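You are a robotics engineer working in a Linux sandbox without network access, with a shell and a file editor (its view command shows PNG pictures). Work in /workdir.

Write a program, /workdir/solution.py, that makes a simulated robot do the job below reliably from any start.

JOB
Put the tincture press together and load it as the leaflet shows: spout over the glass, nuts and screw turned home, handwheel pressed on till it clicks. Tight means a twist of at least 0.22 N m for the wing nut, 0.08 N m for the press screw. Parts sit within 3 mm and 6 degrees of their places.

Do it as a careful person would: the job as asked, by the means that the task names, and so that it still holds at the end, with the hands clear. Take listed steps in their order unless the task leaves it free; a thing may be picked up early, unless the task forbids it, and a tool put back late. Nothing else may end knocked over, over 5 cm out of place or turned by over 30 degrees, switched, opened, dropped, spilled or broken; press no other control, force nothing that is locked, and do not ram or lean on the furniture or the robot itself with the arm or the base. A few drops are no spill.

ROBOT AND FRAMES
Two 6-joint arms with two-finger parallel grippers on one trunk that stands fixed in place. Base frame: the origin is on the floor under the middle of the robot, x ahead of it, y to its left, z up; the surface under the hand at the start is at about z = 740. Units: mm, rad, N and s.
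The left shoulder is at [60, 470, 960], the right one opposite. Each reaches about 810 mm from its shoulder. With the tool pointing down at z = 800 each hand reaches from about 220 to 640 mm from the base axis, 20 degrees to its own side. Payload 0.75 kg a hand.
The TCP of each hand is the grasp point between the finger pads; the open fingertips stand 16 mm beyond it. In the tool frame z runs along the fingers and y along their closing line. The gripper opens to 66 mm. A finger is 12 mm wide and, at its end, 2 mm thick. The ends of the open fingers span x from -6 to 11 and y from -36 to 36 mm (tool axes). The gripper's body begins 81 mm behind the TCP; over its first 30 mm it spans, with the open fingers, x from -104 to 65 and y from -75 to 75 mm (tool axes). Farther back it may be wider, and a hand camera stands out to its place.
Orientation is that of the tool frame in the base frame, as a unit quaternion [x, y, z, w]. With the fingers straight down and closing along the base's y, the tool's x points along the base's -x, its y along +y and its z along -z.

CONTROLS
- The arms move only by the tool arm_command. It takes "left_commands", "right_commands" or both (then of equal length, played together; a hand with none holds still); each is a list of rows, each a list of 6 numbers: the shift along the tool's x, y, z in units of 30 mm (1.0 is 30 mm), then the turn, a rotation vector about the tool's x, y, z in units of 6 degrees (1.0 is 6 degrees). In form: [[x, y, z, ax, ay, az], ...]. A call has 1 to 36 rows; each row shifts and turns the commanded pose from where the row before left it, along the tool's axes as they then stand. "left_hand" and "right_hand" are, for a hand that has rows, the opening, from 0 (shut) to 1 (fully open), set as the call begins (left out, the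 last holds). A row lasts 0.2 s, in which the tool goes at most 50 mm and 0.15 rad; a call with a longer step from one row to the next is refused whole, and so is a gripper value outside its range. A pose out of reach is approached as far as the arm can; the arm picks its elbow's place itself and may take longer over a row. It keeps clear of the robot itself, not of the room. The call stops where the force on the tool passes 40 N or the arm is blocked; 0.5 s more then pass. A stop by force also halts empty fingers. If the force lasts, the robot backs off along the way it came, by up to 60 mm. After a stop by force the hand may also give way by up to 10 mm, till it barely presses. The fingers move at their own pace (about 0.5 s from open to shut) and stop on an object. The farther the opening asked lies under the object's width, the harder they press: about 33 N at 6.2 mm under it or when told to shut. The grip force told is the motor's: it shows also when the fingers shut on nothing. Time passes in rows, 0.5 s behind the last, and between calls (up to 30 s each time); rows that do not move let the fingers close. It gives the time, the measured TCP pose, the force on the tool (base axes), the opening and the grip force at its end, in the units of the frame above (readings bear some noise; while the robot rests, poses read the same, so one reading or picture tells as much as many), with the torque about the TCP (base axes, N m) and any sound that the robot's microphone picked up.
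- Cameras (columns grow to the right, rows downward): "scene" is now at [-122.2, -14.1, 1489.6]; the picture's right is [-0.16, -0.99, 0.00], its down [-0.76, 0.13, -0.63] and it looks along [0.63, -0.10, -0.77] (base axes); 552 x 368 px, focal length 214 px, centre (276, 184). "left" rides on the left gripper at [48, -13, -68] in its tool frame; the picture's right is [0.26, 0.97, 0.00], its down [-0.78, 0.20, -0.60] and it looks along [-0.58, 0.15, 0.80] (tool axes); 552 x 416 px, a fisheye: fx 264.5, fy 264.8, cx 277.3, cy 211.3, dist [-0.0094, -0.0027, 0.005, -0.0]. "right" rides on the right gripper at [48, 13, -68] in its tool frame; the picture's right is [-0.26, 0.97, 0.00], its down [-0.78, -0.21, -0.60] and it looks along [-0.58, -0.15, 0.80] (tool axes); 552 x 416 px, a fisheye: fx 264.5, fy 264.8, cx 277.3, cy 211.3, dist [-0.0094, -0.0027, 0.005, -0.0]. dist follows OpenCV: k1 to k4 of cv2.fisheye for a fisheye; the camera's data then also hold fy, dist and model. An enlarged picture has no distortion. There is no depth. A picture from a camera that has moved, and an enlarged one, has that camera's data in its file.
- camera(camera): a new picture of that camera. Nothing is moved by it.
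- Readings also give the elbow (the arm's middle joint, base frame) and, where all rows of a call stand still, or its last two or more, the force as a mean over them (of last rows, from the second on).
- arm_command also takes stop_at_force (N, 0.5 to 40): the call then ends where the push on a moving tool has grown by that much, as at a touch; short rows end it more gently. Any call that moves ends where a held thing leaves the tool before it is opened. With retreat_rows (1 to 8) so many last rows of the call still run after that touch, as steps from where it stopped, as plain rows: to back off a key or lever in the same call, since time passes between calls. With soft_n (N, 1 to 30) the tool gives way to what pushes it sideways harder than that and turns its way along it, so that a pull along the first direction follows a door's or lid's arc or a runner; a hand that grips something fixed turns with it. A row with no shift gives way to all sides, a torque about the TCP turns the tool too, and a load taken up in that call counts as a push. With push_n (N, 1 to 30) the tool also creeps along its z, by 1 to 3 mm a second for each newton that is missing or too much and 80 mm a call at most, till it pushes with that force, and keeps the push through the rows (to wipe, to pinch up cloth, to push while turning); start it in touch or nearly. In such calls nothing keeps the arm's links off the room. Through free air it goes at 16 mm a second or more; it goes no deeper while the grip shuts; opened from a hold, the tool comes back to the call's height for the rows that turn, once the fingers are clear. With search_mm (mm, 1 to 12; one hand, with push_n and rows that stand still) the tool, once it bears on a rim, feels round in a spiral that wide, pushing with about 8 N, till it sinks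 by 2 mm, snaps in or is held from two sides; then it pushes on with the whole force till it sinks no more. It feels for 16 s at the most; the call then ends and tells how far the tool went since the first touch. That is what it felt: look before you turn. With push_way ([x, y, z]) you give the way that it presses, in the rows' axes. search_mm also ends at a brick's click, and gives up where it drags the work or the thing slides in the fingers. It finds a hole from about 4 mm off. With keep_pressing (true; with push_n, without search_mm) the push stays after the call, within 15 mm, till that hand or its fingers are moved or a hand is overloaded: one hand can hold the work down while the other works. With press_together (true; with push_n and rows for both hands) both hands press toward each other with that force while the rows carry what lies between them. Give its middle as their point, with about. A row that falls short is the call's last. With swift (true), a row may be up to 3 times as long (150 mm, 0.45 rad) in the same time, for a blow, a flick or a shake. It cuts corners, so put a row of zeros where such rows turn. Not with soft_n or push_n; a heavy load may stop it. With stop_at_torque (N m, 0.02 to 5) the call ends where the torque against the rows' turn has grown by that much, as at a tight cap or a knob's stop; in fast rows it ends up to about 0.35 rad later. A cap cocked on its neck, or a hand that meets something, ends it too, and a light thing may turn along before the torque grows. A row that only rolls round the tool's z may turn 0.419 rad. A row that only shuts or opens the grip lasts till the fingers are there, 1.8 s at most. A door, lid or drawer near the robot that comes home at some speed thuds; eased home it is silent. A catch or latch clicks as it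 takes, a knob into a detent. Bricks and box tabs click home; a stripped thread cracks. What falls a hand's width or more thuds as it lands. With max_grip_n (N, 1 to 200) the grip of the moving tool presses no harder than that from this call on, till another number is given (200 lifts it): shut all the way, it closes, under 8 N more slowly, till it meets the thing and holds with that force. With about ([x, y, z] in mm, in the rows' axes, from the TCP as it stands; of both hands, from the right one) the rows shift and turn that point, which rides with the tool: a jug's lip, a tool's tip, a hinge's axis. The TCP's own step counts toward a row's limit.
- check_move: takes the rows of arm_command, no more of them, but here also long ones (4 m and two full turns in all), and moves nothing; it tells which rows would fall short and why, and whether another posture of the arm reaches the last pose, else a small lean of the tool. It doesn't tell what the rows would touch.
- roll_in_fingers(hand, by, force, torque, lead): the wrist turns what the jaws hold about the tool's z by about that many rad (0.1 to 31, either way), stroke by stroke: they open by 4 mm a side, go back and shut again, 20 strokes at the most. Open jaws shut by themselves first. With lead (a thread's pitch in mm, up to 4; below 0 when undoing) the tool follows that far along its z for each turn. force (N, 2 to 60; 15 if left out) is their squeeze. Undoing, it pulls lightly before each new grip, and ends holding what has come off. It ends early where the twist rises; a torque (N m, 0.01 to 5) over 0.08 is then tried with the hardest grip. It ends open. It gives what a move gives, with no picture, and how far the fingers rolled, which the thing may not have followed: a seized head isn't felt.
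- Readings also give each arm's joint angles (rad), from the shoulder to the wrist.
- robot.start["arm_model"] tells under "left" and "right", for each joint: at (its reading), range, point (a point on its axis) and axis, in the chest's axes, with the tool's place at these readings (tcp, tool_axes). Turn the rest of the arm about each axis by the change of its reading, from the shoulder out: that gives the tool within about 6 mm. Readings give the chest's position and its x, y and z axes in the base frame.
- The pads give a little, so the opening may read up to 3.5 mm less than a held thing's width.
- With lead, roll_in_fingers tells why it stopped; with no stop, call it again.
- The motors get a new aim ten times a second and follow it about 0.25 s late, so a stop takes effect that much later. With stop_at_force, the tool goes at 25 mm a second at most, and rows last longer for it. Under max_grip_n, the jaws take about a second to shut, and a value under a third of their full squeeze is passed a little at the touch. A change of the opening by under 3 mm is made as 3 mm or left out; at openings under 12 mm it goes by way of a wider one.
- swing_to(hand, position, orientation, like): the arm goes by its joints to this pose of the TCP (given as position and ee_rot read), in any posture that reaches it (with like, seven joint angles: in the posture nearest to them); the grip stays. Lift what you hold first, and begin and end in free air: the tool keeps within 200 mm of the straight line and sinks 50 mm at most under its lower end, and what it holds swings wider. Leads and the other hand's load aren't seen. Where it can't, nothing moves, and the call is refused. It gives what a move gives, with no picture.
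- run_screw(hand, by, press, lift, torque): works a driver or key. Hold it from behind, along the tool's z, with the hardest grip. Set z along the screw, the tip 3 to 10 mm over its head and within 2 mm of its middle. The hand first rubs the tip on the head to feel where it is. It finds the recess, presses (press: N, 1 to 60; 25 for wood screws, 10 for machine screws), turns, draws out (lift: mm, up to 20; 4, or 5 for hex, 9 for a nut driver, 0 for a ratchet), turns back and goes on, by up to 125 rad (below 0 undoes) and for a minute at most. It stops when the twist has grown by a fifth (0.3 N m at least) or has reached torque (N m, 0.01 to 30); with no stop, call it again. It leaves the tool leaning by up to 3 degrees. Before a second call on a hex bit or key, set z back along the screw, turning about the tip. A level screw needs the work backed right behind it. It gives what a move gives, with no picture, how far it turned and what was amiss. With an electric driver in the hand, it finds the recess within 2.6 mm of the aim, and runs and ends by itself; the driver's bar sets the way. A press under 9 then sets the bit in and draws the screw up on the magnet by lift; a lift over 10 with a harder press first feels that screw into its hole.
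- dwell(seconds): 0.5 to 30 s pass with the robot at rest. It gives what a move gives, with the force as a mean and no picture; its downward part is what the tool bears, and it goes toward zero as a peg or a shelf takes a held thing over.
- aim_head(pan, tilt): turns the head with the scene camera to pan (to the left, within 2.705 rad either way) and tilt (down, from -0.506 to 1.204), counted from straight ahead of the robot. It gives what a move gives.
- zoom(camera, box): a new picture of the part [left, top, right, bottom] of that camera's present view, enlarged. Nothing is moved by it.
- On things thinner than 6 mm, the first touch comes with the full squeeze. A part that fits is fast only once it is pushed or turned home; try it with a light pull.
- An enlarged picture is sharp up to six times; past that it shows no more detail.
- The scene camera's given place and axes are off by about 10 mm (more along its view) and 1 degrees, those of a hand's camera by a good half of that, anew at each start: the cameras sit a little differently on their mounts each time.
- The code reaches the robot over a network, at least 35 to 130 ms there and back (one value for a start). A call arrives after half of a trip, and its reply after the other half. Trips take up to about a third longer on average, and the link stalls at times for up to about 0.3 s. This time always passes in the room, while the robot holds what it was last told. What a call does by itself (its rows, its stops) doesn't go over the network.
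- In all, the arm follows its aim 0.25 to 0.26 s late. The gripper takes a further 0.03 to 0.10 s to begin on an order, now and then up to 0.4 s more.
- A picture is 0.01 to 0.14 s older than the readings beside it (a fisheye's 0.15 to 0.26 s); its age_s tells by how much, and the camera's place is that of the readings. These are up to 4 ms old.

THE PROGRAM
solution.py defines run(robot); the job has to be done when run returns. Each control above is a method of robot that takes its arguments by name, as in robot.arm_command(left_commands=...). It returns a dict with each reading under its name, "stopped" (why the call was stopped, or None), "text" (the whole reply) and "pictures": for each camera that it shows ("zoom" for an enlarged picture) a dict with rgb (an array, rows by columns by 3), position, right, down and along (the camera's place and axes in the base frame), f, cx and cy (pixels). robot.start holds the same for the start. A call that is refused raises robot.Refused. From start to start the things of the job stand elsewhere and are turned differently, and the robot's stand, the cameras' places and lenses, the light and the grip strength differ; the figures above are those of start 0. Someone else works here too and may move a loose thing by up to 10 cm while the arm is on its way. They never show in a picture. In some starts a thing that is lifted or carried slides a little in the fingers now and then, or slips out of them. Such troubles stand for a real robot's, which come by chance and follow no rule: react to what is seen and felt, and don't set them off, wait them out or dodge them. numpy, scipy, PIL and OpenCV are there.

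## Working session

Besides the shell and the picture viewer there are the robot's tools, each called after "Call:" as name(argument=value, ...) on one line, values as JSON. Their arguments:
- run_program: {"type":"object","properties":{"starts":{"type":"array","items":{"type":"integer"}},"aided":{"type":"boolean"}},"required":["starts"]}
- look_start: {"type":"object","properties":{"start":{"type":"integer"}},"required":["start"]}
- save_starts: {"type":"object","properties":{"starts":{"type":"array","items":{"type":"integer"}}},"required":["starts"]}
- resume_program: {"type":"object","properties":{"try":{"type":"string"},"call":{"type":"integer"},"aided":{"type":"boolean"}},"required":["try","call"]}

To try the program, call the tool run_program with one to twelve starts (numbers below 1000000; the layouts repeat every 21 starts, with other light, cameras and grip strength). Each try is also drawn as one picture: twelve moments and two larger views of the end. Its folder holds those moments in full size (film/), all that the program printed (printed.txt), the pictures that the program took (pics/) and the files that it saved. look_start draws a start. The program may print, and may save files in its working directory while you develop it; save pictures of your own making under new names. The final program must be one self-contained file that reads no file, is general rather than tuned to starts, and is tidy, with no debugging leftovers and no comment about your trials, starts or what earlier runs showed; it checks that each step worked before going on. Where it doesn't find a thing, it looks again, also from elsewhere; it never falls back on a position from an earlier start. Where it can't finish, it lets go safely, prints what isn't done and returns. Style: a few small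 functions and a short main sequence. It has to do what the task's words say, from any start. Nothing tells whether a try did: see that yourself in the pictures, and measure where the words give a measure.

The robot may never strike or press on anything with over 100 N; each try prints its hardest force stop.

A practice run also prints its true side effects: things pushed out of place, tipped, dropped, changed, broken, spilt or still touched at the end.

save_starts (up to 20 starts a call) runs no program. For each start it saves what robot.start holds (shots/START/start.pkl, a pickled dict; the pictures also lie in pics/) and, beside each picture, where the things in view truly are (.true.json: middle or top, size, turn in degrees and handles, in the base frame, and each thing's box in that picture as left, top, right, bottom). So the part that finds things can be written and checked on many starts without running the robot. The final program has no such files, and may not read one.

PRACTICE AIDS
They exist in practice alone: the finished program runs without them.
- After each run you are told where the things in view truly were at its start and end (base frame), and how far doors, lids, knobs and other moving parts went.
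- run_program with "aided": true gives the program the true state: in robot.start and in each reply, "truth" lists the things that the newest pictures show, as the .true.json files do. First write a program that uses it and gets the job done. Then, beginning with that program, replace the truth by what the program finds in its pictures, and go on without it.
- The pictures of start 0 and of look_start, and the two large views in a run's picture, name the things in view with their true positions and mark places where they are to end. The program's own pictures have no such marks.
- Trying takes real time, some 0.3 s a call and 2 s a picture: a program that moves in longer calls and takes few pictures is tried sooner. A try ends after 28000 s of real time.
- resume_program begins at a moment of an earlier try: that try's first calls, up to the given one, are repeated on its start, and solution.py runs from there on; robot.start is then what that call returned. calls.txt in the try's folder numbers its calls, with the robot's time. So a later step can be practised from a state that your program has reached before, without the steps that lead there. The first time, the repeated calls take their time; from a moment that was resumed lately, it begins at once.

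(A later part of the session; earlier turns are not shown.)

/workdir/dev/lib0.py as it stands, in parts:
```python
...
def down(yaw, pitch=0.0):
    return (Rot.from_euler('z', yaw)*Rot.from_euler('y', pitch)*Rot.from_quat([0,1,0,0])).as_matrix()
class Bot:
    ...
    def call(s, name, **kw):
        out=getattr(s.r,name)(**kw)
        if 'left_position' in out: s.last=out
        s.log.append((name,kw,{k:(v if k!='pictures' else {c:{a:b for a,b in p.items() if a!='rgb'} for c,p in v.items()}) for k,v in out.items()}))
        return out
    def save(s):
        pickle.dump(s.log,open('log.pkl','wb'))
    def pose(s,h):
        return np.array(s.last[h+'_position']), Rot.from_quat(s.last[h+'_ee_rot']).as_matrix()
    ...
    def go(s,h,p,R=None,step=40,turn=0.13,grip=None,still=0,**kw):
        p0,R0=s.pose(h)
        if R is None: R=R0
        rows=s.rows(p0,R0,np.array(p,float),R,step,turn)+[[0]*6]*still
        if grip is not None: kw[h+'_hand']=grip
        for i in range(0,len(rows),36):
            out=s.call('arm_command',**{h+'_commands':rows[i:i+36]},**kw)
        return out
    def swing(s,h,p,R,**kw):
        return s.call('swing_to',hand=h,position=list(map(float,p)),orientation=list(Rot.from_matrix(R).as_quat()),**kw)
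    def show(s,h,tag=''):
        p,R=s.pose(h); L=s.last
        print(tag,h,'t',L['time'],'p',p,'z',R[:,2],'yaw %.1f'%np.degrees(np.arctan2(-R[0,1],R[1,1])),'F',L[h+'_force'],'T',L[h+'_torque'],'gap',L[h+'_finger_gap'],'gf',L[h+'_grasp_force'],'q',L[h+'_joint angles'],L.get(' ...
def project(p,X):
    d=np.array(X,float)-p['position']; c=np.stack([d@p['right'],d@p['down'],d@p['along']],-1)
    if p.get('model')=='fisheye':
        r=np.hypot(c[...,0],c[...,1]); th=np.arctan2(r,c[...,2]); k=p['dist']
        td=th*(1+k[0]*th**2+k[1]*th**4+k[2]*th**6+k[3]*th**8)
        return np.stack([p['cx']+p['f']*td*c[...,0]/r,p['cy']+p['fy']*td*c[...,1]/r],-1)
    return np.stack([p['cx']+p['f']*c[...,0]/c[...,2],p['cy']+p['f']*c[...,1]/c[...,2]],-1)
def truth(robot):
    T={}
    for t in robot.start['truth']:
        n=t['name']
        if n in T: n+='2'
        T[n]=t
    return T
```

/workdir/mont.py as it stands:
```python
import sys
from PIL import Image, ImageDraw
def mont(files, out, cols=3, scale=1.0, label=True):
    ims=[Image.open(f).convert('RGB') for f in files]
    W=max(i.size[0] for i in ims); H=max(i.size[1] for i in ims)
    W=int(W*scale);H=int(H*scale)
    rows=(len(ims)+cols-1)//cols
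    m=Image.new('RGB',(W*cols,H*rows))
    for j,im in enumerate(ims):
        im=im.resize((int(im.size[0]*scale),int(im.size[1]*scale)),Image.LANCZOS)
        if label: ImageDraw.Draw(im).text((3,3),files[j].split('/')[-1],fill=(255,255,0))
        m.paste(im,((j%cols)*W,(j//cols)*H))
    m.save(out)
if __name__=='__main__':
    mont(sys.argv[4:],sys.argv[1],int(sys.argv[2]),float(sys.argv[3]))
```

```bash
cd /workdir; ls runs/005_start6 runs/005_start6/pics | tr '\n' ' '; grep -n -A40 "^dram glass left" runs/005_start6/printed.txt | cut -c1-400 | head -40;  python3 mont.py pics/a.png 4 0.75 $(ls runs/005*/pics/*zoom.png)
```

```text
runs/005_start6: calls.txt film film.png log.pkl pics printed.txt solution.py  runs/005_start6/pics: 000_left.json 000_left.png 000_right.json 000_right.png 000_scene.json 000_scene.png 006_left.json 006_left.png 007_zoom.json 007_zoom.png 012_left.json 012_left.png 013_zoom.json 013_zoom.png 018_left.json 018_left.png 019_zoom.json 019_zoom.png 024_left.json 024_left.png 025_zoom.json 025_zoom.png 029_left.json 029_left.png 031_zoom.json 031_zoom.png 036_right.json 036_right.png 037_zoom.json 037_zoom.png 042_right.json 042_right.png 043_zoom.json 043_zoom.png 048_left.json 048_left.png 049_zoom.json 049_zoom.png 054_right.json 054_right.png 055_zoom.json 055_zoom.png 059_right.json 059_right.png 061_zoom.json 061_zoom.png 065_right.json 065_right.png 066_zoom.json 066_zoom.png 2:dram glass left t 7.3 p [283.6 257.5 847.8] z [ 0.02 -0.01 -1.  ] yaw -0.4 F [-0.3, -2.0, 2.1] T [0.04, -0.04, 0.03] gap 65.9 gf 0.0 q [0.763, 0.089, 0.0, 2.238, -0.003, 0.792, 0.759] None
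3-time: 7.3
4-left_position: [283.6, 257.5, 847.8]
5-left_ee_rot: [0.003, 1.0, -0.006, 0.01]
6-left_force: [-0.3, -2.0, 2.1]
7-left_torque: [0.04, -0.04, 0.03]
8-left_finger_gap: 65.9
9-left_grasp_force: 0.0
10-left_joint angles: [0.763, 0.089, 0.0, 2.238, -0.003, 0.792, 0.759]
11-left_elbow: [121.9, 410.0, 1253.0]
12-right_position: [248.9, -498.8, 997.1]
13-right_ee_rot: [-0.001, 1.0, 0.001, -0.006]
14-right_force: [4.0, -0.2, 0.0]
15-right_torque: [0.05, 0.08, -0.07]
16-right_finger_gap: 65.9
17-right_grasp_force: 0.0
18-right_joint angles: [-0.152, -0.536, 0.0, 2.279, 0.0, 1.41, -0.154]
19-right_elbow: [-41.2, -455.2, 1247.9]
20-left joints allow a turn about the tool's z of: [3.665, -2.269]
21-chest position: [-0.0, -0.1, 960.0]
22-chest axes: [[1.0, 0.0, 0.0], [0.0, 1.0, 0.0], [0.0, 0.0, 1.0]]
23-head pan, tilt: [0.168, 0.953] dict_keys([]) [{'name': 'tincture press base', 'centre': [516.0, 40.0, 844.0], 'size': [200.0, 172.0, 209.0], 'yaw': -93.0, 'tilt': 0, 'foot_top_z': [740.0, 949.0]}, {'name': 'dram glass', 'centre': [267.0, 266.0, 762.0], 'size': [42.0, 42.0, 44.0], 'yaw': -172.0, 'tilt': 0, 'foot_top_z': [740.0, 784.0]}, {'name': 'spouted drip pan', 'centre': [299.0, 113.0, 749.0
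24-spouted drip pan left t 12.1 p [312.  102.  819.5] z [ 0.01 -0.01 -1.  ] yaw 0.2 F [0.6, -1.0, 2.8] T [0.07, -0.03, 0.02] gap 65.9 gf 0.1 q [0.972, 0.511, 0.0, 1.677, -0.005, 0.942, 0.977] None
25-grooved drain disc left t 17.7 p [546.9 252.1 810.9] z [ 0.01 -0.01 -1.  ] yaw -0.0 F [1.6, 0.8, 2.6] T [0.02, 0.08, -0.04] gap 65.9 gf 0.1 q [0.417, 0.787, 0.0, 1.19, 0.009, 1.147, 0.414] None
26-perforated sleeve left t 22.8 p [477.3 471.4 870.7] z [ 0.02 -0.   -1.  ] yaw -0.3 F [1.1, 0.0, 2.1] T [-0.04, 0.06, 0.06] gap 65.9 gf 0.1 q [-0.005, 0.339, 0.0, 1.766, 0.003, 1.021, -0.016] None
27-muslin herb bundle left t 27.8 p [252.4 431.  835.7] z [ 0.01  0.   -1.  ] yaw -0.2 F [0.0, -1.0, 1.9] T [0.04, 0.02, 0.04] gap 65.9 gf 0.1 q [0.206, -0.185, 0.0, 2.632, -0.009, 0.689, 0.208] None
28-black press plate right t 34.0 p [302.4 -76.7 836.3] z [ 0.01  0.01 -1.  ] yaw 0.1 F [1.5, 0.0, 2.5] T [-0.11, 0.0, -0.07] gap 65.9 gf 0.0 q [1.019, 0.527, 0.0, 1.581, -0.002, 1.025, 1.018] None
29-green crossbar right t 39.9 p [ 574.3 -200.8  816.7] z [-0.01  0.01 -1.  ] yaw 0.3 F [-2.2, -1.5, 2.1] T [0.05, 0.05, -0.09] gap 65.9 gf 0.0 q [0.478, 1.014, 0.0, 0.73, 0.01, 1.403, 0.471] None
30-wing nut left t 45.0 p [236.9 200.3 819.6] z [ 0.01 -0.   -1.  ] yaw -0.3 F [-0.9, -0.8, 1.5] T [0.06, 0.05, 0.07] gap 65.9 gf 0.1 q [0.995, 0.204, 0.0, 2.203, -0.01, 0.726, 0.997] None
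31-wing nut2 right t 51.2 p [ 216.2 -251.5  819.2] z [ 0.01  0.01 -1.  ] yaw 0.2 F [-0.4, 1.6, 1.9] T [-0.06, -0.02, -0.02] gap 65.9 gf 0.1 q [0.955, 0.073, 0.0, 2.403, -0.009, 0.654, 0.956] None
32-press screw right t 56.2 p [ 463.5 -143.5  920.1] z [ 0.01  0.01 -1.  ] yaw 0.0 F [0.3, 0.5, 1.9] T [-0.02, 0.05, -0.07] gap 65.9 gf 0.1 q [0.679, 0.613, 0.0, 1.129, 0.007, 1.389, 0.677] None
33-red handwheel right t 60.4 p [ 424.4 -246.7  826.3] z [ 0.02  0.01 -1.  ] yaw 0.2 F [-0.1, 1.8, 1.9] T [0.0, 0.12, 0.0] gap 65.9 gf 0.0 q [0.55, 0.442, 0.0, 1.772, 0.002, 0.902, 0.543] None
```

View /workdir/pics/a.png

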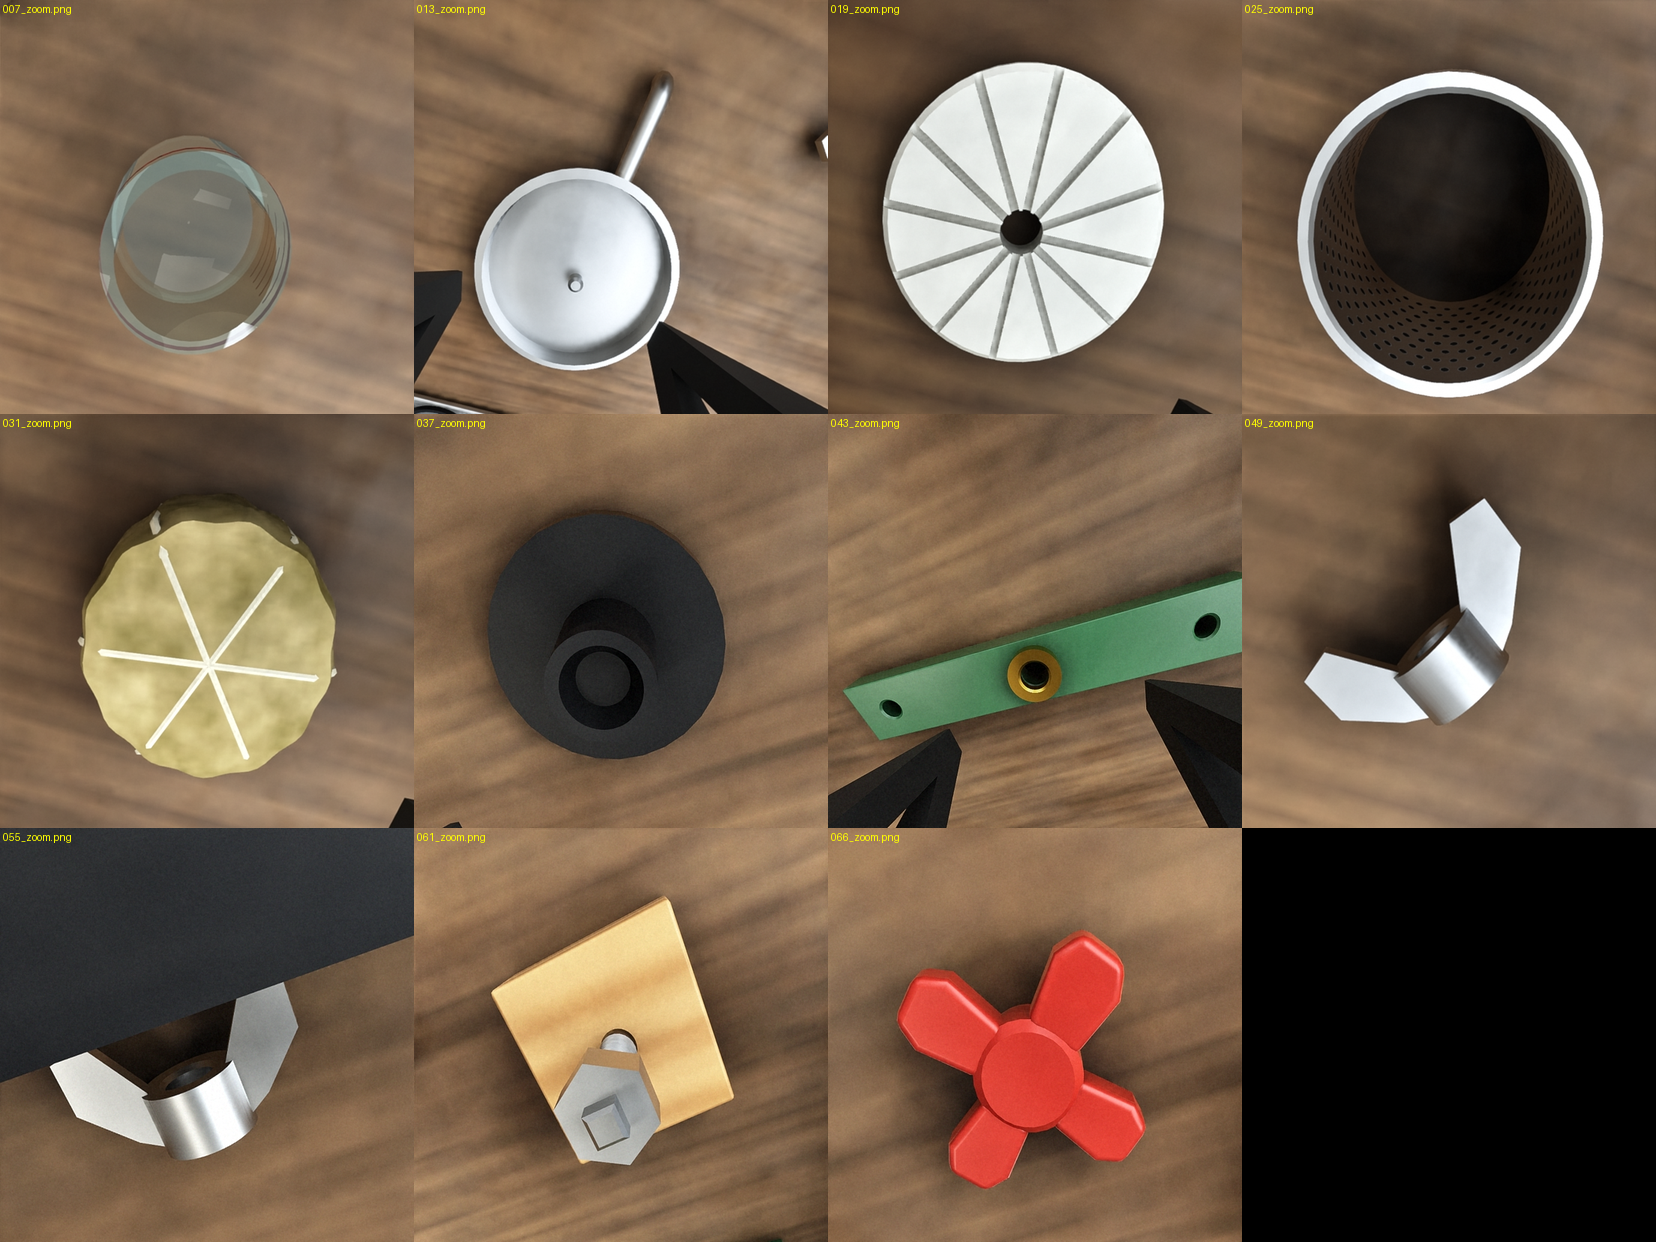

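```bash
cd /workdir; cat > dev/e2.py <<'EOF'
def run(robot):
    b=Bot(robot); T=truth(robot)
    b.swing('left',[250,500,1000],down(0))
    # gripper views
    b.call('aim_head',pan=0.0,tilt=0.6)
    for yaw,pitch in [(0,-0.6),(1.57,0),(3.14,0.6)]:
        try:
            b.swing('right',[260,-100,1150],Rot.from_euler('y',-0.6).as_matrix()@down(yaw))
        except robot.Refused as e: print(e); continue
        b.show('right')
        p=b.call('camera',camera='scene')['pictures']['scene']
        P,R=b.pose('right')
        u,v=project(p,P-R[:,2]*90)
        b.call('zoom',camera='scene',box=[u-90,v-60,u+90,v+60])
    b.swing('right',[300,-200,1000],down(0))
    b.call('aim_head',pan=0.05,tilt=0.85)
    p=b.call('camera',camera='scene')['pictures']['scene']
    u,v=project(p,T['tincture press base']['centre'])
    b.call('zoom',camera='scene',box=[u-60,v-35,u+60,v+45])
    # push the base gently
    b.go('right',[400,-100,900],down(0),grip=0)
    b.go('right',[440,-95,900],down(0),grip=0)
    b.go('right',[400,-80,900],down(0),grip=0)
    b.swing('right',[500,-90,860],down(0.8,-0.2))
    b.show('right')
    b.go('right',[520,-85,780],down(0.8,-0.25))
    b.show('right')
    for i in range(5):
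        P,R=b.pose('right')
        b.go('right',P+[0,12,0],step=4,stop_at_force=25)
        b.show('right')
    b.call('zoom',camera='scene',box=[u-60,v-35,u+60,v+45])
    b.save()
EOF
cat dev/lib0.py dev/e2.py > solution.py
```

```text
(no output)
```

Call:
run_program(starts=[6], aided=true)

```text
start 6: the program ran to its end; ended at 26 s after 26 calls; force stops 0; side effects: press base is still touched; picture: runs/006_start6/film.png
truly, at the start (base frame, mm): tincture press base middle [516.0, 40.0, 844.0], turned -93.0 degrees; dram glass middle [267.0, 266.0, 762.0], turned -172.0 degrees; spouted drip pan middle [299.0, 113.0, 749.0], turned -96.0 degrees; grooved drain disc middle [531.0, 258.0, 745.0], turned 154.0 degrees; perforated sleeve middle [465.0, 472.0, 772.0], turned 39.0 degrees; muslin herb bundle middle [244.0, 432.0, 760.0], turned 99.0 degrees; black press plate middle [293.0, -83.0, 757.0], turned 113.0 degrees; green crossbar middle [570.0, -203.0, 751.0], turned 86.0 degrees; wing nut middle [222.0, 205.0, 748.0], turned -31.0 degrees; wing nut middle [205.0, -255.0, 748.0], turned -87.0 degrees; press screw middle [452.0, -149.0, 803.0], turned -86.0 degrees; red handwheel middle [413.0, -249.0, 750.0], turned 129.0 degrees; press screw holder middle [452.0, -149.0, 760.0], turned -86.0 degrees
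truly, at the end (base frame, mm): tincture press base middle [524.0, 42.0, 844.0], turned -89.0 degrees; dram glass middle [267.0, 266.0, 762.0], turned -172.0 degrees; spouted drip pan middle [299.0, 113.0, 749.0], turned -96.0 degrees; grooved drain disc middle [531.0, 258.0, 745.0], turned 154.0 degrees; perforated sleeve middle [465.0, 472.0, 772.0], turned 39.0 degrees; muslin herb bundle middle [244.0, 432.0, 760.0], turned 99.0 degrees; black press plate middle [293.0, -83.0, 757.0], turned 113.0 degrees; green crossbar middle [570.0, -203.0, 751.0], turned 86.0 degrees; wing nut middle [222.0, 205.0, 748.0], turned -31.0 degrees; wing nut middle [205.0, -255.0, 748.0], turned -87.0 degrees; press screw middle [452.0, -149.0, 803.0], turned -86.0 degrees; red handwheel middle [413.0, -249.0, 750.0], turned 129.0 degrees; press screw holder middle [452.0, -149.0, 760.0], turned -86.0 degrees; tincture press leaflet middle [724.0, 315.0, 873.0], turned -89.0 degrees
 right t 4.8 p [ 260.5  -98.  1134.1] z [ 0.55 -0.04 -0.83] yaw -0.1 F [1.7, 3.0, -0.4] T [-0.1, 0.12, 0.0] gap 65.9 gf 0.0 q [1.335, 0.115, 0.0, 1.29, -0.574, 1.616, 1.26] None
 right t 6.9 p [ 261.   -98.3 1137. ] z [ 0.55 -0.03 -0.83] yaw 90.6 F [-0.6, -2.0, -3.7] T [0.13, -0.05, -0.08] gap 65.9 gf 0.1 q [1.337, 0.113, 0.0, 1.285, -0.579, 1.616, -0.3] None
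 right t 9.1 p [ 261.4  -97.3 1137.4] z [ 0.56 -0.03 -0.83] yaw 179.3 F [0.7, 5.4, 0.8] T [0.01, 0.0, -0.08] gap 65.9 gf 0.0 q [1.337, 0.112, 0.0, 1.285, -0.579, 1.613, -1.866] None
 right t 18.6 p [494.7 -93.8 849.1] z [ 0.12  0.12 -0.99] yaw 45.6 F [-7.9, -5.8, 0.7] T [-0.07, 0.1, -0.05] gap 0.0 gf 25.9 q [0.709, 0.784, 0.0, 1.073, 0.017, 1.121, -0.096] None
 right t 19.6 p [528.9 -70.  820.7] z [ 0.24  0.24 -0.94] yaw 46.5 F [-12.7, -9.5, 22.1] T [1.45, -1.34, 0.1] gap 0.0 gf 25.7 q [0.696, 0.864, 0.0, 1.047, 0.04, 0.89, -0.138] None
 right t 21.1 p [537.3 -64.6 819.6] z [ 0.25  0.24 -0.94] yaw 46.1 F [8.8, 7.4, 1.3] T [-0.09, 0.18, -0.08] gap 0.0 gf 25.4 q [0.695, 0.901, 0.0, 0.983, 0.037, 0.908, -0.129] stopped in row 3 (right hand): the force on the tool changed by as much as was asked; the commanded pose now lies on the row's line, as far along as the tool got
 right t 22.3 p [537.  -58.4 823.5] z [ 0.24  0.23 -0.94] yaw 46.0 F [-12.0, -11.5, 3.2] T [0.2, -0.11, 0.13] gap 0.0 gf 26.0 q [0.705, 0.918, 0.0, 0.934, 0.026, 0.948, -0.113] None
 right t 23.5 p [540.1 -57.  823.2] z [ 0.23  0.21 -0.95] yaw 45.6 F [-20.8, -23.2, 7.2] T [0.51, -0.24, 0.22] gap 0.0 gf 25.6 q [0.707, 0.953, 0.0, 0.86, 0.012, 1.005, -0.099] None
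 right t 25.0 p [546.5 -53.  821.4] z [ 0.24  0.21 -0.95] yaw 44.8 F [5.8, 5.9, 0.4] T [-0.07, 0.1, -0.02] gap 0.0 gf 25.6 q [0.707, 0.997, 0.0, 0.782, 0.003, 1.042, -0.082] stopped in row 3 (right hand): the force on the tool changed by as much as was asked; the commanded pose now lies on the row's line, as far along as the tool got
 right t 26.3 p [548.5 -53.3 820.6] z [ 0.24  0.2  -0.95] yaw 44.4 F [11.6, 9.5, 0.5] T [-0.14, 0.24, -0.03] gap 0.0 gf 25.4 q [0.707, 1.007, 0.0, 0.763, -0.002, 1.054, -0.073] stopped in row 3 (right hand): the force on the tool changed by as much as was asked; the commanded pose now lies on the row's line, as far along as the tool got
```

```bash
cd /workdir; python3 mont.py pics/a.png 3 1 $(ls runs/006*/pics/*zoom.png)
```

```text
(no output)
```

View /workdir/pics/a.png

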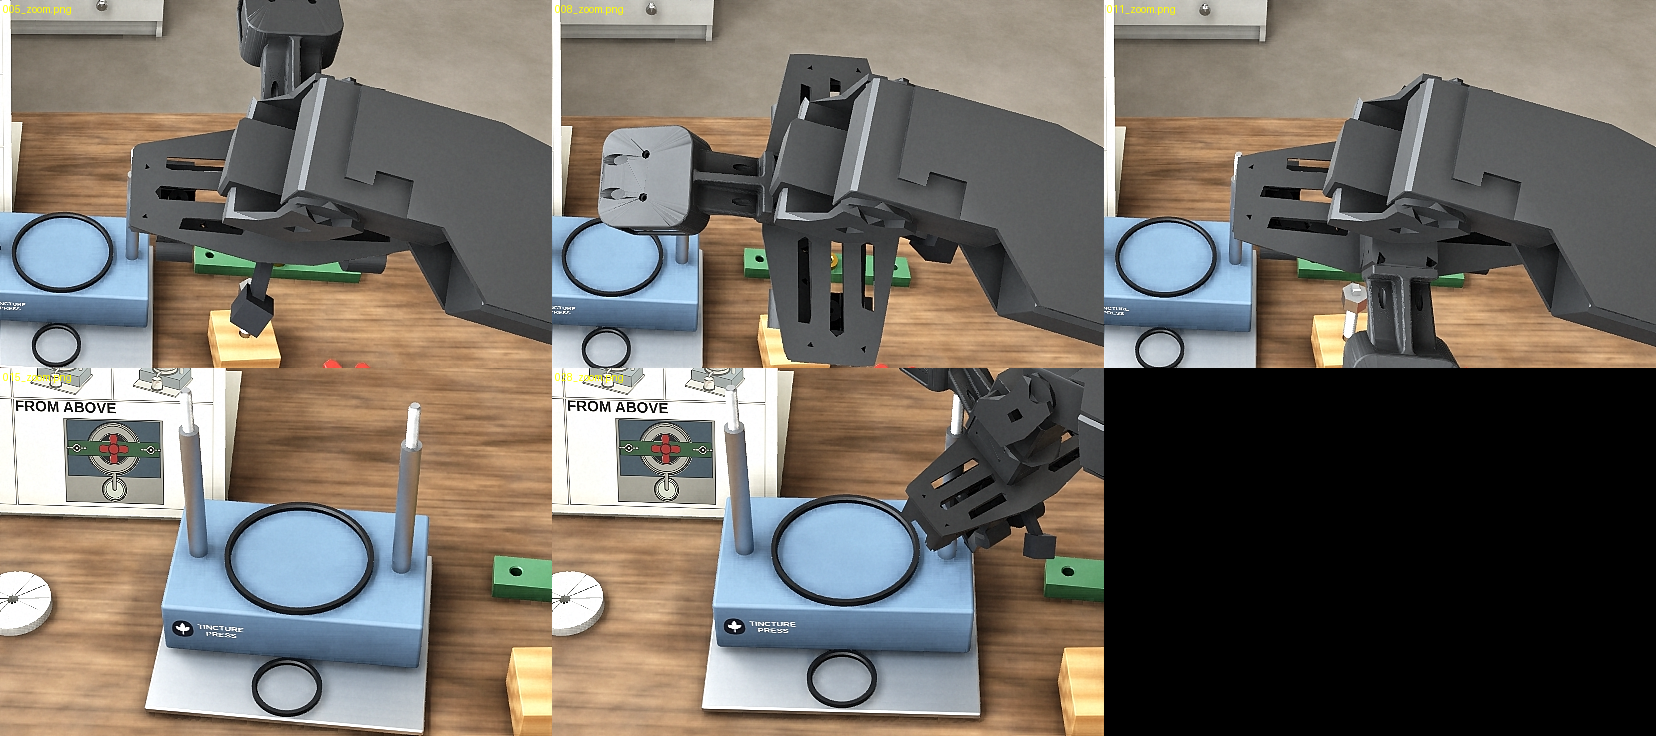

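```bash
cd /workdir; cat > dev/e3.py <<'EOF'
def run(robot):
    b=Bot(robot); T=truth(robot)
    C=np.array(T['tincture press base']['centre']); C[2]=790
    rng=np.random.default_rng(1)
    b.swing('left',[250,500,1000],down(0)); b.swing('right',[250,-500,1000],down(0))
    p=b.call('camera',camera='scene')['pictures']['scene']
    u,v=project(p,C+[0,0,40])
    b.call('zoom',camera='scene',box=[u-60,v-40,u+60,v+40])
    for h,s in (('left',1),('right',-1)):
        sh=np.array([60,470*s,960.])
        for i in range(22):
            for k in range(200):
                P=np.array([rng.uniform(250,520),C[1]+s*rng.uniform(-60,260),rng.uniform(880,1080)])
                if np.hypot(*(P-C)[:2])<230 and P[2]<1000: continue
                yaw=rng.uniform(-2.6,2.6)-s*0.7
                R=Rot.from_rotvec([*rng.normal(0,0.2,2),0]).as_matrix()@down(yaw)
                W=P-200*R[:,2]
                if np.linalg.norm(W-sh)>590: continue
                cam=P+R@[48,-13*s,-68]
                look=R@np.array([-0.8,0.15*s,1.6]); look/=np.linalg.norm(look)
                d=C-cam; d/=np.linalg.norm(d)
                if (R.T@d)[0]>-0.5 and d@look>0.85: break
            else: continue
            P0,R0=b.pose(h)
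            b.go(h,[P0[0],P0[1],max(P0[2],1020)])
            try: b.swing(h,[P[0],P[1],max(P[2],1020)],R)
            except robot.Refused as e: print(e); continue
            b.go(h,P,R,still=2)
            b.show(h)
            b.call('camera',camera=h)
        P0,R0=b.pose(h)
        b.go(h,[P0[0],P0[1],max(P0[2],1020)])
        b.swing(h,[250,500*s,1000],down(0))
    b.save()
EOF
cat dev/lib0.py dev/e3.py > solution.py
```

```text
(no output)
```

Call:
run_program(starts=[6], aided=true)

```text
start 6: the program ran to its end; ended at 187 s after 184 calls; force stops 0; side effects: none; picture: runs/007_start6/film.png
truly, at the start (base frame, mm): tincture press base middle [516.0, 40.0, 844.0], turned -93.0 degrees; dram glass middle [267.0, 266.0, 762.0], turned -172.0 degrees; spouted drip pan middle [299.0, 113.0, 749.0], turned -96.0 degrees; grooved drain disc middle [531.0, 258.0, 745.0], turned 154.0 degrees; perforated sleeve middle [465.0, 472.0, 772.0], turned 39.0 degrees; muslin herb bundle middle [244.0, 432.0, 760.0], turned 99.0 degrees; black press plate middle [293.0, -83.0, 757.0], turned 113.0 degrees; green crossbar middle [570.0, -203.0, 751.0], turned 86.0 degrees; wing nut middle [222.0, 205.0, 748.0], turned -31.0 degrees; wing nut middle [205.0, -255.0, 748.0], turned -87.0 degrees; press screw middle [452.0, -149.0, 803.0], turned -86.0 degrees; red handwheel middle [413.0, -249.0, 750.0], turned 129.0 degrees; press screw holder middle [452.0, -149.0, 760.0], turned -86.0 degrees
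truly, at the end (base frame, mm): tincture press base middle [516.0, 40.0, 844.0], turned -93.0 degrees; dram glass middle [267.0, 266.0, 762.0], turned -172.0 degrees; spouted drip pan middle [299.0, 113.0, 749.0], turned -96.0 degrees; grooved drain disc middle [531.0, 258.0, 745.0], turned 154.0 degrees; perforated sleeve middle [465.0, 472.0, 772.0], turned 39.0 degrees; muslin herb bundle middle [244.0, 432.0, 760.0], turned 99.0 degrees; black press plate middle [293.0, -83.0, 757.0], turned 113.0 degrees; green crossbar middle [570.0, -203.0, 751.0], turned 86.0 degrees; wing nut middle [222.0, 205.0, 748.0], turned -31.0 degrees; wing nut middle [205.0, -255.0, 748.0], turned -87.0 degrees; press screw middle [452.0, -149.0, 803.0], turned -86.0 degrees; red handwheel middle [413.0, -249.0, 750.0], turned 129.0 degrees
2, 0.8] T [-0.13, 0.05, -0.04] gap 65.9 gf 0.2 q [0.852, -0.014, 0.0, 1.593, 0.066, 1.45, -1.031] None
 right t 137.5 p [ 290.9  -82.9 1059.8] z [-0.18  0.51 -0.84] yaw 57.8 F [-3.2, -3.1, -2.5] T [-0.12, 0.02, 0.06] gap 65.9 gf 0.1 q [0.819, 0.108, 0.0, 1.543, 0.529, 1.25, -0.216] None
 right t 141.2 p [ 380.8 -187.6 1032.9] z [ 0.17 -0.11 -0.98] yaw 126.2 F [-2.9, -2.1, -2.8] T [-0.04, 0.09, -0.05] gap 65.9 gf 0.1 q [0.817, 0.204, 0.0, 1.41, -0.204, 1.494, -1.368] None
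 right t 146.1 p [ 348.5 -156.1 1052.5] z [ 0.11  0.22 -0.97] yaw -30.9 F [5.3, 4.9, 1.9] T [-0.04, 0.05, 0.07] gap 65.9 gf 0.0 q [0.789, 0.068, 0.0, 1.534, 0.086, 1.306, 1.312] None
 right t 151.1 p [ 429.5 -179.1 1026.9] z [-0.16  0.01 -0.99] yaw 126.8 F [-7.5, -4.9, -3.1] T [-0.01, -0.13, -0.1] gap 65.9 gf 0.1 q [0.623, 0.503, 0.0, 0.969, 0.108, 1.798, -1.569] None
 right t 154.7 p [ 429.9 -212.1  985.1] z [ 0.25  0.23 -0.94] yaw 135.8 F [3.3, 3.2, 0.6] T [0.03, 0.14, -0.06] gap 65.9 gf 0.0 q [0.583, 0.119, 0.0, 1.716, 0.07, 0.969, -1.815] None
 right t 158.5 p [ 455.3  -50.3 1014.9] z [ 0.13  0.27 -0.95] yaw 87.8 F [-0.3, -1.6, -3.6] T [-0.13, -0.03, 0.07] gap 65.9 gf 0.0 q [0.78, 0.616, 0.0, 0.838, 0.103, 1.401, -0.773] None
 right t 161.9 p [ 383.   -30.6 1046.1] z [ 0.42  0.13 -0.9 ] yaw 129.5 F [5.6, 9.4, 1.4] T [0.0, 0.1, -0.1] gap 65.9 gf 0.1 q [1.047, 0.421, 0.0, 1.098, -0.316, 1.285, -1.143] None
 right t 165.1 p [ 344.   -70.  1040.6] z [ 0.15  0.13 -0.98] yaw 137.8 F [2.8, 5.0, -0.7] T [0.06, -0.1, 0.03] gap 65.9 gf 0.0 q [0.974, 0.328, 0.0, 1.206, -0.051, 1.419, -1.428] None
 right t 168.5 p [ 362.6    7.2 1009.8] z [ 0.35  0.04 -0.93] yaw 103.7 F [-3.4, -6.9, -1.6] T [-0.1, 0.09, 0.05] gap 65.9 gf 0.0 q [1.112, 0.632, 0.0, 0.841, -0.304, 1.473, -0.691] None
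 right t 173.1 p [ 300.4 -110.6  975.7] z [ 0.32  0.29 -0.9 ] yaw -10.1 F [0.5, 0.4, 1.7] T [-0.1, 0.05, 0.04] gap 65.9 gf 0.0 q [1.04, 0.026, 0.0, 1.894, -0.176, 0.801, 1.361] None
 right t 176.9 p [ 397.7 -137.4 1052.1] z [ 0.23  0.03 -0.97] yaw 29.6 F [-4.7, -5.4, -3.7] T [0.11, 0.0, -0.04] gap 65.9 gf 0.2 q [0.841, 0.276, 0.0, 1.248, -0.15, 1.445, 0.321] None
 right t 180.6 p [ 358.1  -27.5 1042.4] z [ 0.55  0.19 -0.81] yaw -1.7 F [2.4, 1.0, 0.6] T [-0.09, 0.09, 0.02] gap 65.9 gf 0.1 q [1.134, 0.302, 0.0, 1.349, -0.492, 1.079, 1.382] None
 right t 184.1 p [ 408.4 -180.4 1002.3] z [ 0.2   0.25 -0.95] yaw 6.2 F [5.5, 4.8, 0.5] T [-0.05, 0.1, -0.07] gap 65.9 gf 0.2 q [0.661, 0.127, 0.0, 1.639, 0.084, 1.065, 0.548] None
```

```bash
cd /workdir; python3 mont.py pics/a.png 6 0.5 $(ls runs/007*/pics/*t.png | grep -v /000 | head -30)
```

```text
(no output)
```

View /workdir/pics/a.png

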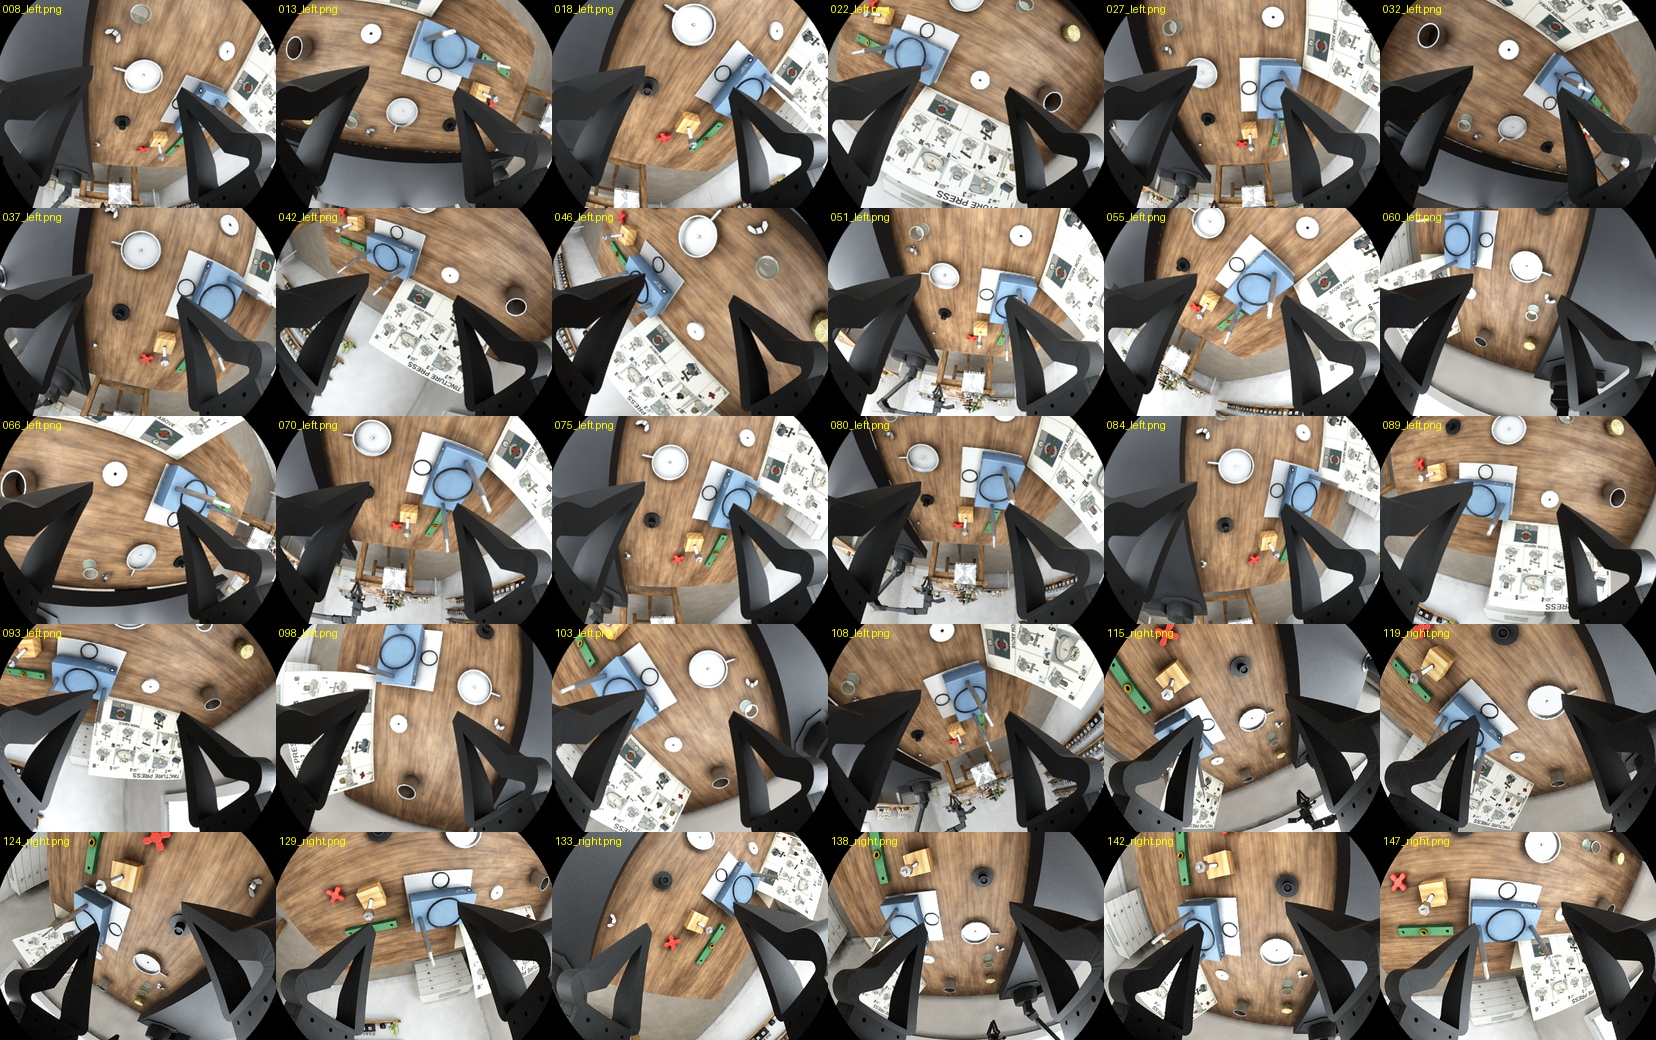

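```bash
cd /workdir; cat runs/006_start6/pics/016_zoom.json; python3 - <<'EOF'
import json, numpy as np
from scipy.optimize import least_squares
from scipy.spatial.transform import Rotation as Rot
p=json.load(open('runs/006_start6/pics/016_zoom.json'))
R=np.array([p['right'],p['down'],p['along']]).T; t=np.array(p['position'])
Rb=Rot.from_euler('z',-93,degrees=True).as_matrix(); tb=np.array([516,40,740.])
def proj(X,x):
    W=np.array(X,float)@Rb.T+tb
    c=(W-t-x[3:6])@(Rot.from_rotvec(x[:3]).as_matrix()@R)
    return np.stack([p['cx']+p['f']*c[:,0]/c[:,2],p['cy']+p['f']*c[:,1]/c[:,2]],-1)
uv=np.array([(145,707),(423,731),(162,603),(419,623),(185,496),(428,516),(164,644),(418,667),(186,392),(415,406),(189,429),(411,446),(198,552),(402,568),(300,558),(287,686),(432,557)])-[0,368]
def res(x):
    hx,y0,y1,H,px,py,sh,gy,pt=x[6:]
    X=[(-100,-86,pt),(100,-86,pt),(-hx,y0,H),(hx,y0,H),(-hx,y1,H),(hx,y1,H),(-hx,y0,pt),(hx,y0,pt),(-px,py,209),(px,py,209),(-px,py,sh),(px,py,sh),(-px,py,H),(px,py,H),(0,py,H+3),(0,gy,pt+2),(100,86,pt)]
    return np.r_[(proj(X,x)-uv).ravel(),x[:3]/0.02,x[3:6]/10,(pt-4)/0.5]
s=least_squares(res,np.r_[np.zeros(6),95,-25,80,50,75,28,175,-55,4])
print(np.round(s.x,3)); print(np.round(s.fun,1))
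EOF
```

```text
cat: runs/006_start6/pics/016_zoom.json: No such file or directory
Traceback (most recent call last):
  File "<stdin>", line 4, in <module>
FileNotFoundError: [Errno 2] No such file or directory: 'runs/006_start6/pics/016_zoom.json'
```

```bash
cd /workdir; ls runs/006_start6/pics/; cat > dev/m0.py <<'EOF'
import json, numpy as np, glob
from scipy.optimize import least_squares
from scipy.spatial.transform import Rotation as Rot
np.set_printoptions(suppress=True)
p=json.load(open(sorted(glob.glob('runs/006_start6/pics/*zoom.json'))[3]))
print(p)
R=np.array([p['right'],p['down'],p['along']]).T; t=np.array(p['position'])
Rb=Rot.from_euler('z',-93,degrees=True).as_matrix(); tb=np.array([516,40,740.])
def proj(X,x):
    W=np.array(X,float)@Rb.T+tb
    c=(W-t-x[3:6])@(Rot.from_rotvec(x[:3]).as_matrix()@R)
    return np.stack([p['cx']+p['f']*c[:,0]/c[:,2],p['cy']+p['f']*c[:,1]/c[:,2]],-1)
uv=np.array([(145,707),(423,731),(162,603),(419,623),(185,496),(428,516),(164,644),(418,667),(186,392),(415,406),(189,429),(411,446),(198,552),(402,568),(300,558),(287,686),(432,557)])-[0,368]
def res(x):
    hx,y0,y1,H,px,py,sh,gy,pt=x[6:]
    X=[(-100,-86,pt),(100,-86,pt),(-hx,y0,H),(hx,y0,H),(-hx,y1,H),(hx,y1,H),(-hx,y0,pt),(hx,y0,pt),(-px,py,209),(px,py,209),(-px,py,sh),(px,py,sh),(-px,py,H),(px,py,H),(0,py,H+3),(0,gy,pt+2),(100,86,pt)]
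    return np.r_[(proj(X,x)-uv).ravel(),x[:3]/0.02,x[3:6]/10,(pt-4)/0.5]
s=least_squares(res,np.r_[np.zeros(6),95,-25,80,50,75,28,175,-55,4])
print(np.round(s.x,3)); print(np.round(s.fun,1))
EOF
python3 dev/m0.py
```

```text
000_left.json
000_left.png
000_right.json
000_right.png
000_scene.json
000_scene.png
004_scene.json
004_scene.png
005_zoom.json
005_zoom.png
007_scene.json
007_scene.png
008_zoom.json
008_zoom.png
010_scene.json
010_scene.png
011_zoom.json
011_zoom.png
014_scene.json
014_scene.png
015_zoom.json
015_zoom.png
028_zoom.json
028_zoom.png
{'position': [-119.0, 4.4, 1492.4], 'right': [0.0497, -0.9988, 0.0], 'down': [-0.7512, -0.0373, -0.659], 'along': [0.6582, 0.0327, -0.7522], 'f': 1303.1, 'cx': 281.5, 'cy': 234.1, 'age_s': 0.026}
[  0.005   0.001   0.011  -2.104   2.699  10.668  94.162 -27.543  81.863
  53.798  75.566  24.161 175.106 -57.418   4.275]
[-0.2 -0.2 -1.2  0.6 -0.4 -1.   3.3  0.6  1.   0.9  0.4 -0.6  2.5  1.3
 -0.7 -0.3 -0.5 -1.5  0.2  0.5 -0.4  0.5  0.6 -0.4  0.1  0.4 -1.9  0.4
 -1.5 -0.4 -0.5 -0.1 -1.  -0.7  0.3  0.   0.6 -0.2  0.3  1.1  0.5]
```

```bash
cd /workdir; cat > dev/vis.py <<'EOF'
import numpy as np, cv2, json, glob, pickle
from scipy.spatial.transform import Rotation as Rot
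from scipy.optimize import least_squares
from scipy.ndimage import map_coordinates, gaussian_filter1d
from PIL import Image
np.set_printoptions(precision=2, suppress=True, linewidth=200)
def pose(p=(0,0,0), R=None, yaw=0.0):
    T=np.eye(4); T[:3,:3]=Rot.from_rotvec([0,0,yaw]).as_matrix() if R is None else R; T[:3,3]=p; return T
def twist(x): return pose(x[:3],Rot.from_rotvec(x[3:6]).as_matrix())
def untwist(T): return np.r_[T[:3,3],Rot.from_matrix(T[:3,:3]).as_rotvec()]
def at(T,X): return np.asarray(X,float)@T[:3,:3].T+T[:3,3]
inv=np.linalg.inv
def load(f):
    p=json.load(open(f.replace('.png','.json'))); p['rgb']=np.array(Image.open(f).convert('RGB')); return View(p)
class View:
    def __init__(s,p):
        s.p=p; s.rgb=p['rgb']
        R=np.array([p['right'],p['down'],p['along']],float).T
        s.T=pose(p['position'],Rot.from_matrix(R).as_matrix())
        s.f=np.array([p['f'],p.get('fy',p['f'])]); s.c=np.array([p['cx'],p['cy']])-0.5
        s.k=p['dist'] if p.get('model')=='fisheye' else None
        s.img=cv2.GaussianBlur(np.sqrt(s.rgb.astype(np.float32)/255+0.01),(0,0),0.7)
    def px(s,X):
        if s.k is None: return s.c+s.f*X[...,:2]/np.maximum(X[...,2:],1e-3)
        r=np.hypot(X[...,0],X[...,1])+1e-9; t=np.arctan2(r,X[...,2]); k=s.k
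        return s.c+s.f*X[...,:2]*(t*(1+k[0]*t**2+k[1]*t**4+k[2]*t**6+k[3]*t**8)/r)[...,None]
    def ray(s,uv):
        m=(np.asarray(uv,float)-s.c)/s.f
        if s.k is None: return np.concatenate([m,np.ones(m.shape[:-1]+(1,))],-1)
        r=np.linalg.norm(m,axis=-1)+1e-9; t=r.copy(); k=s.k
        for _ in range(5): t=r/(1+k[0]*t**2+k[1]*t**4+k[2]*t**6+k[3]*t**8)
        return np.concatenate([m*(np.sin(t)/r)[...,None],np.cos(t)[...,None]],-1)
    def onplane(s,uv,z,T=None):
        T=s.T if T is None else T
        d=s.ray(uv)@T[:3,:3].T
        return T[:3,3]+d*((z-T[2,3])/d[...,2])[...,None]
def circle(r,z,x=0,y=0,n=48):
    a=np.arange(n)*2*np.pi/n
    return np.c_[x+r*np.cos(a),y+r*np.sin(a),np.full(n,z)], np.c_[-np.sin(a),np.cos(a),np.zeros(n)]
def line(a,b,n=12):
    a=np.array(a,float);b=np.array(b,float); t=(np.arange(n)+.5)/n
    return a+t[:,None]*(b-a), np.tile((b-a)/np.linalg.norm(b-a),(n,1))
def sides(r,z0,z1,eye,x=0,y=0,n=10):
    d=eye[:2]-[x,y]; D=np.linalg.norm(d); a=np.arctan2(d[1],d[0]); w=np.arccos(min(r/D,1))
    return [line([x+r*np.cos(a+s*w),y+r*np.sin(a+s*w),z0],[x+r*np.cos(a+s*w),y+r*np.sin(a+s*w),z1],n) for s in (1,-1)]
def rect(x0,x1,y0,y1,z,n=14):
    P=[(x0,y0,z),(x1,y0,z),(x1,y1,z),(x0,y1,z)]
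    return [line(P[i],P[(i+1)%4],n) for i in range(4)]
def prism(poly,z0,z1,T=np.eye(4)):
    poly=np.array(poly,float); e=np.roll(poly,-1,0)-poly; n=np.c_[e[:,1],-e[:,0]]; n/=np.linalg.norm(n,axis=1)[:,None]
    if n[0]@(poly[0]-poly.mean(0))<0: n=-n
    N=np.r_[np.c_[n,np.zeros(len(n))],[[0,0,1],[0,0,-1]]]; d=np.r_[(n*poly).sum(1),z1,-z0]
    N=N@T[:3,:3].T
    return N,d+N@T[:3,3]
def cyl(r,z0,z1,x=0,y=0): return prism(circle(r,0,x,y,24)[0][:,:2],z0,z1)
def box(x0,x1,y0,y1,z0,z1): return prism([(x0,y0),(x1,y0),(x1,y1),(x0,y1)],z0,z1)
def span(solid,X,eye,grow):
    N,d=solid; a=d+grow-X@N.T; b=(eye-X)@N.T
    with np.errstate(divide='ignore',invalid='ignore'): t=a/b
    return np.maximum(np.where(b<0,t,-np.inf).max(1),0), np.minimum(np.where(b>=0,t,np.inf).min(1),1)
def hidden(X,eye,solids,grow=-0.4):
    h=np.zeros(len(X),bool)
    for s in solids:
        if isinstance(s,list):
            a,b=span(s[0],X,eye,grow); c,d=span(s[1],X,eye,-grow)
            h|=(a<b)&~((c<=a+1e-9)&(d>=b-1e-9))
        else:
            a,b=span(s,X,eye,grow); h|=a<b
    return h
def profiles(v,uv,n,W):
    s=np.arange(-W-3,W+3.01,0.5); t=np.c_[-n[:,1],n[:,0]]
    acc=0
    for k in (-1.5,0,1.5):
        P=(uv+k*t)[:,None]+s[None,:,None]*n[:,None]
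        acc=acc+cv2.remap(v.img,P[...,0].astype(np.float32),P[...,1].astype(np.float32),cv2.INTER_LINEAR,borderMode=cv2.BORDER_REPLICATE)
    g=gaussian_filter1d(acc/3,1.2,axis=1,order=1)*2
    return s[6:-6],g[:,6:-6]
def normals(v,Xc,Tc):
    uv=v.px(Xc); t=v.px(Xc+0.2*Tc)-uv; t/=np.linalg.norm(t,axis=1)[:,None]+1e-12
    return uv,np.c_[t[:,1],-t[:,0]]
def edges(v,uv,n,W,thr=0.012):
    s,g=profiles(v,uv,n,W); m=np.linalg.norm(g,axis=2)/1.73
    pk=np.zeros_like(m,bool); pk[:,1:-1]=(m[:,1:-1]>=m[:,:-2])&(m[:,1:-1]>m[:,2:])
    sc=np.where(pk,np.minimum(m,0.06)*np.exp(-0.5*(s/(0.6*W))**2),0); j=np.clip(sc.argmax(1),1,len(s)-2); i=np.arange(len(j))
    a,b,c=m[i,j-1],m[i,j],m[i,j+1]
    off=s[j]+0.25*np.clip((a-c)/(a-2*b+c-1e-12),-1,1)
    return off,(sc.max(1)>0)&(b>thr)
def draw(v,uvs,scale=2,cols=((255,0,255),(0,255,0),(255,255,0))):
    im=cv2.resize(v.rgb,None,fx=scale,fy=scale,interpolation=cv2.INTER_CUBIC)
    for uv,c in zip(uvs,cols):
        for u in uv: cv2.circle(im,tuple(np.round(((u+.5)*scale-.5)*16).astype(int).tolist()),16,c,-1,cv2.LINE_AA,4)
    return im
EOF
cat > dev/m1.py <<'EOF'
from vis import *
import sys
run='../runs/007_start6'
log=pickle.load(open(run+'/log.pkl','rb'))
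files=[f for f in sorted(glob.glob(run+'/pics/*t.png')) if '/000' not in f]
reads=[];last=None
for name,kw,out in log:
    if 'left_position' in out: last=out
    if name=='camera' and kw['camera']!='scene': reads.append((kw['camera'],last))
print(len(files),len(reads))
# blob-based first pose
pts={'disc':(531,258,749),'pan':(299,113,749),'wheel':(413,-249,756),'plate':(293,-83,752),'bundle':(244,432,770)}
ims=[]
for f in files[:3]+files[26:29]:
    v=load(f)
    Tb=pose([516,40,740],yaw=np.radians(-93))
    E=rect(-100,100,-86,86,4)+rect(-95,95,-27.5,82,54)+[circle(52,57,0,25),circle(24,6,0,-57)]
    X=np.vstack([at(Tb,e[0]) for e in E]+[np.array(list(pts.values()))])
    ims.append(draw(v,[v.px(at(inv(v.T),X))],1))
Image.fromarray(np.vstack([np.hstack(ims[:3]),np.hstack(ims[3:])])).save('../pics/a.png')
EOF
cd dev; python3 m1.py
```

```text
44 44
```

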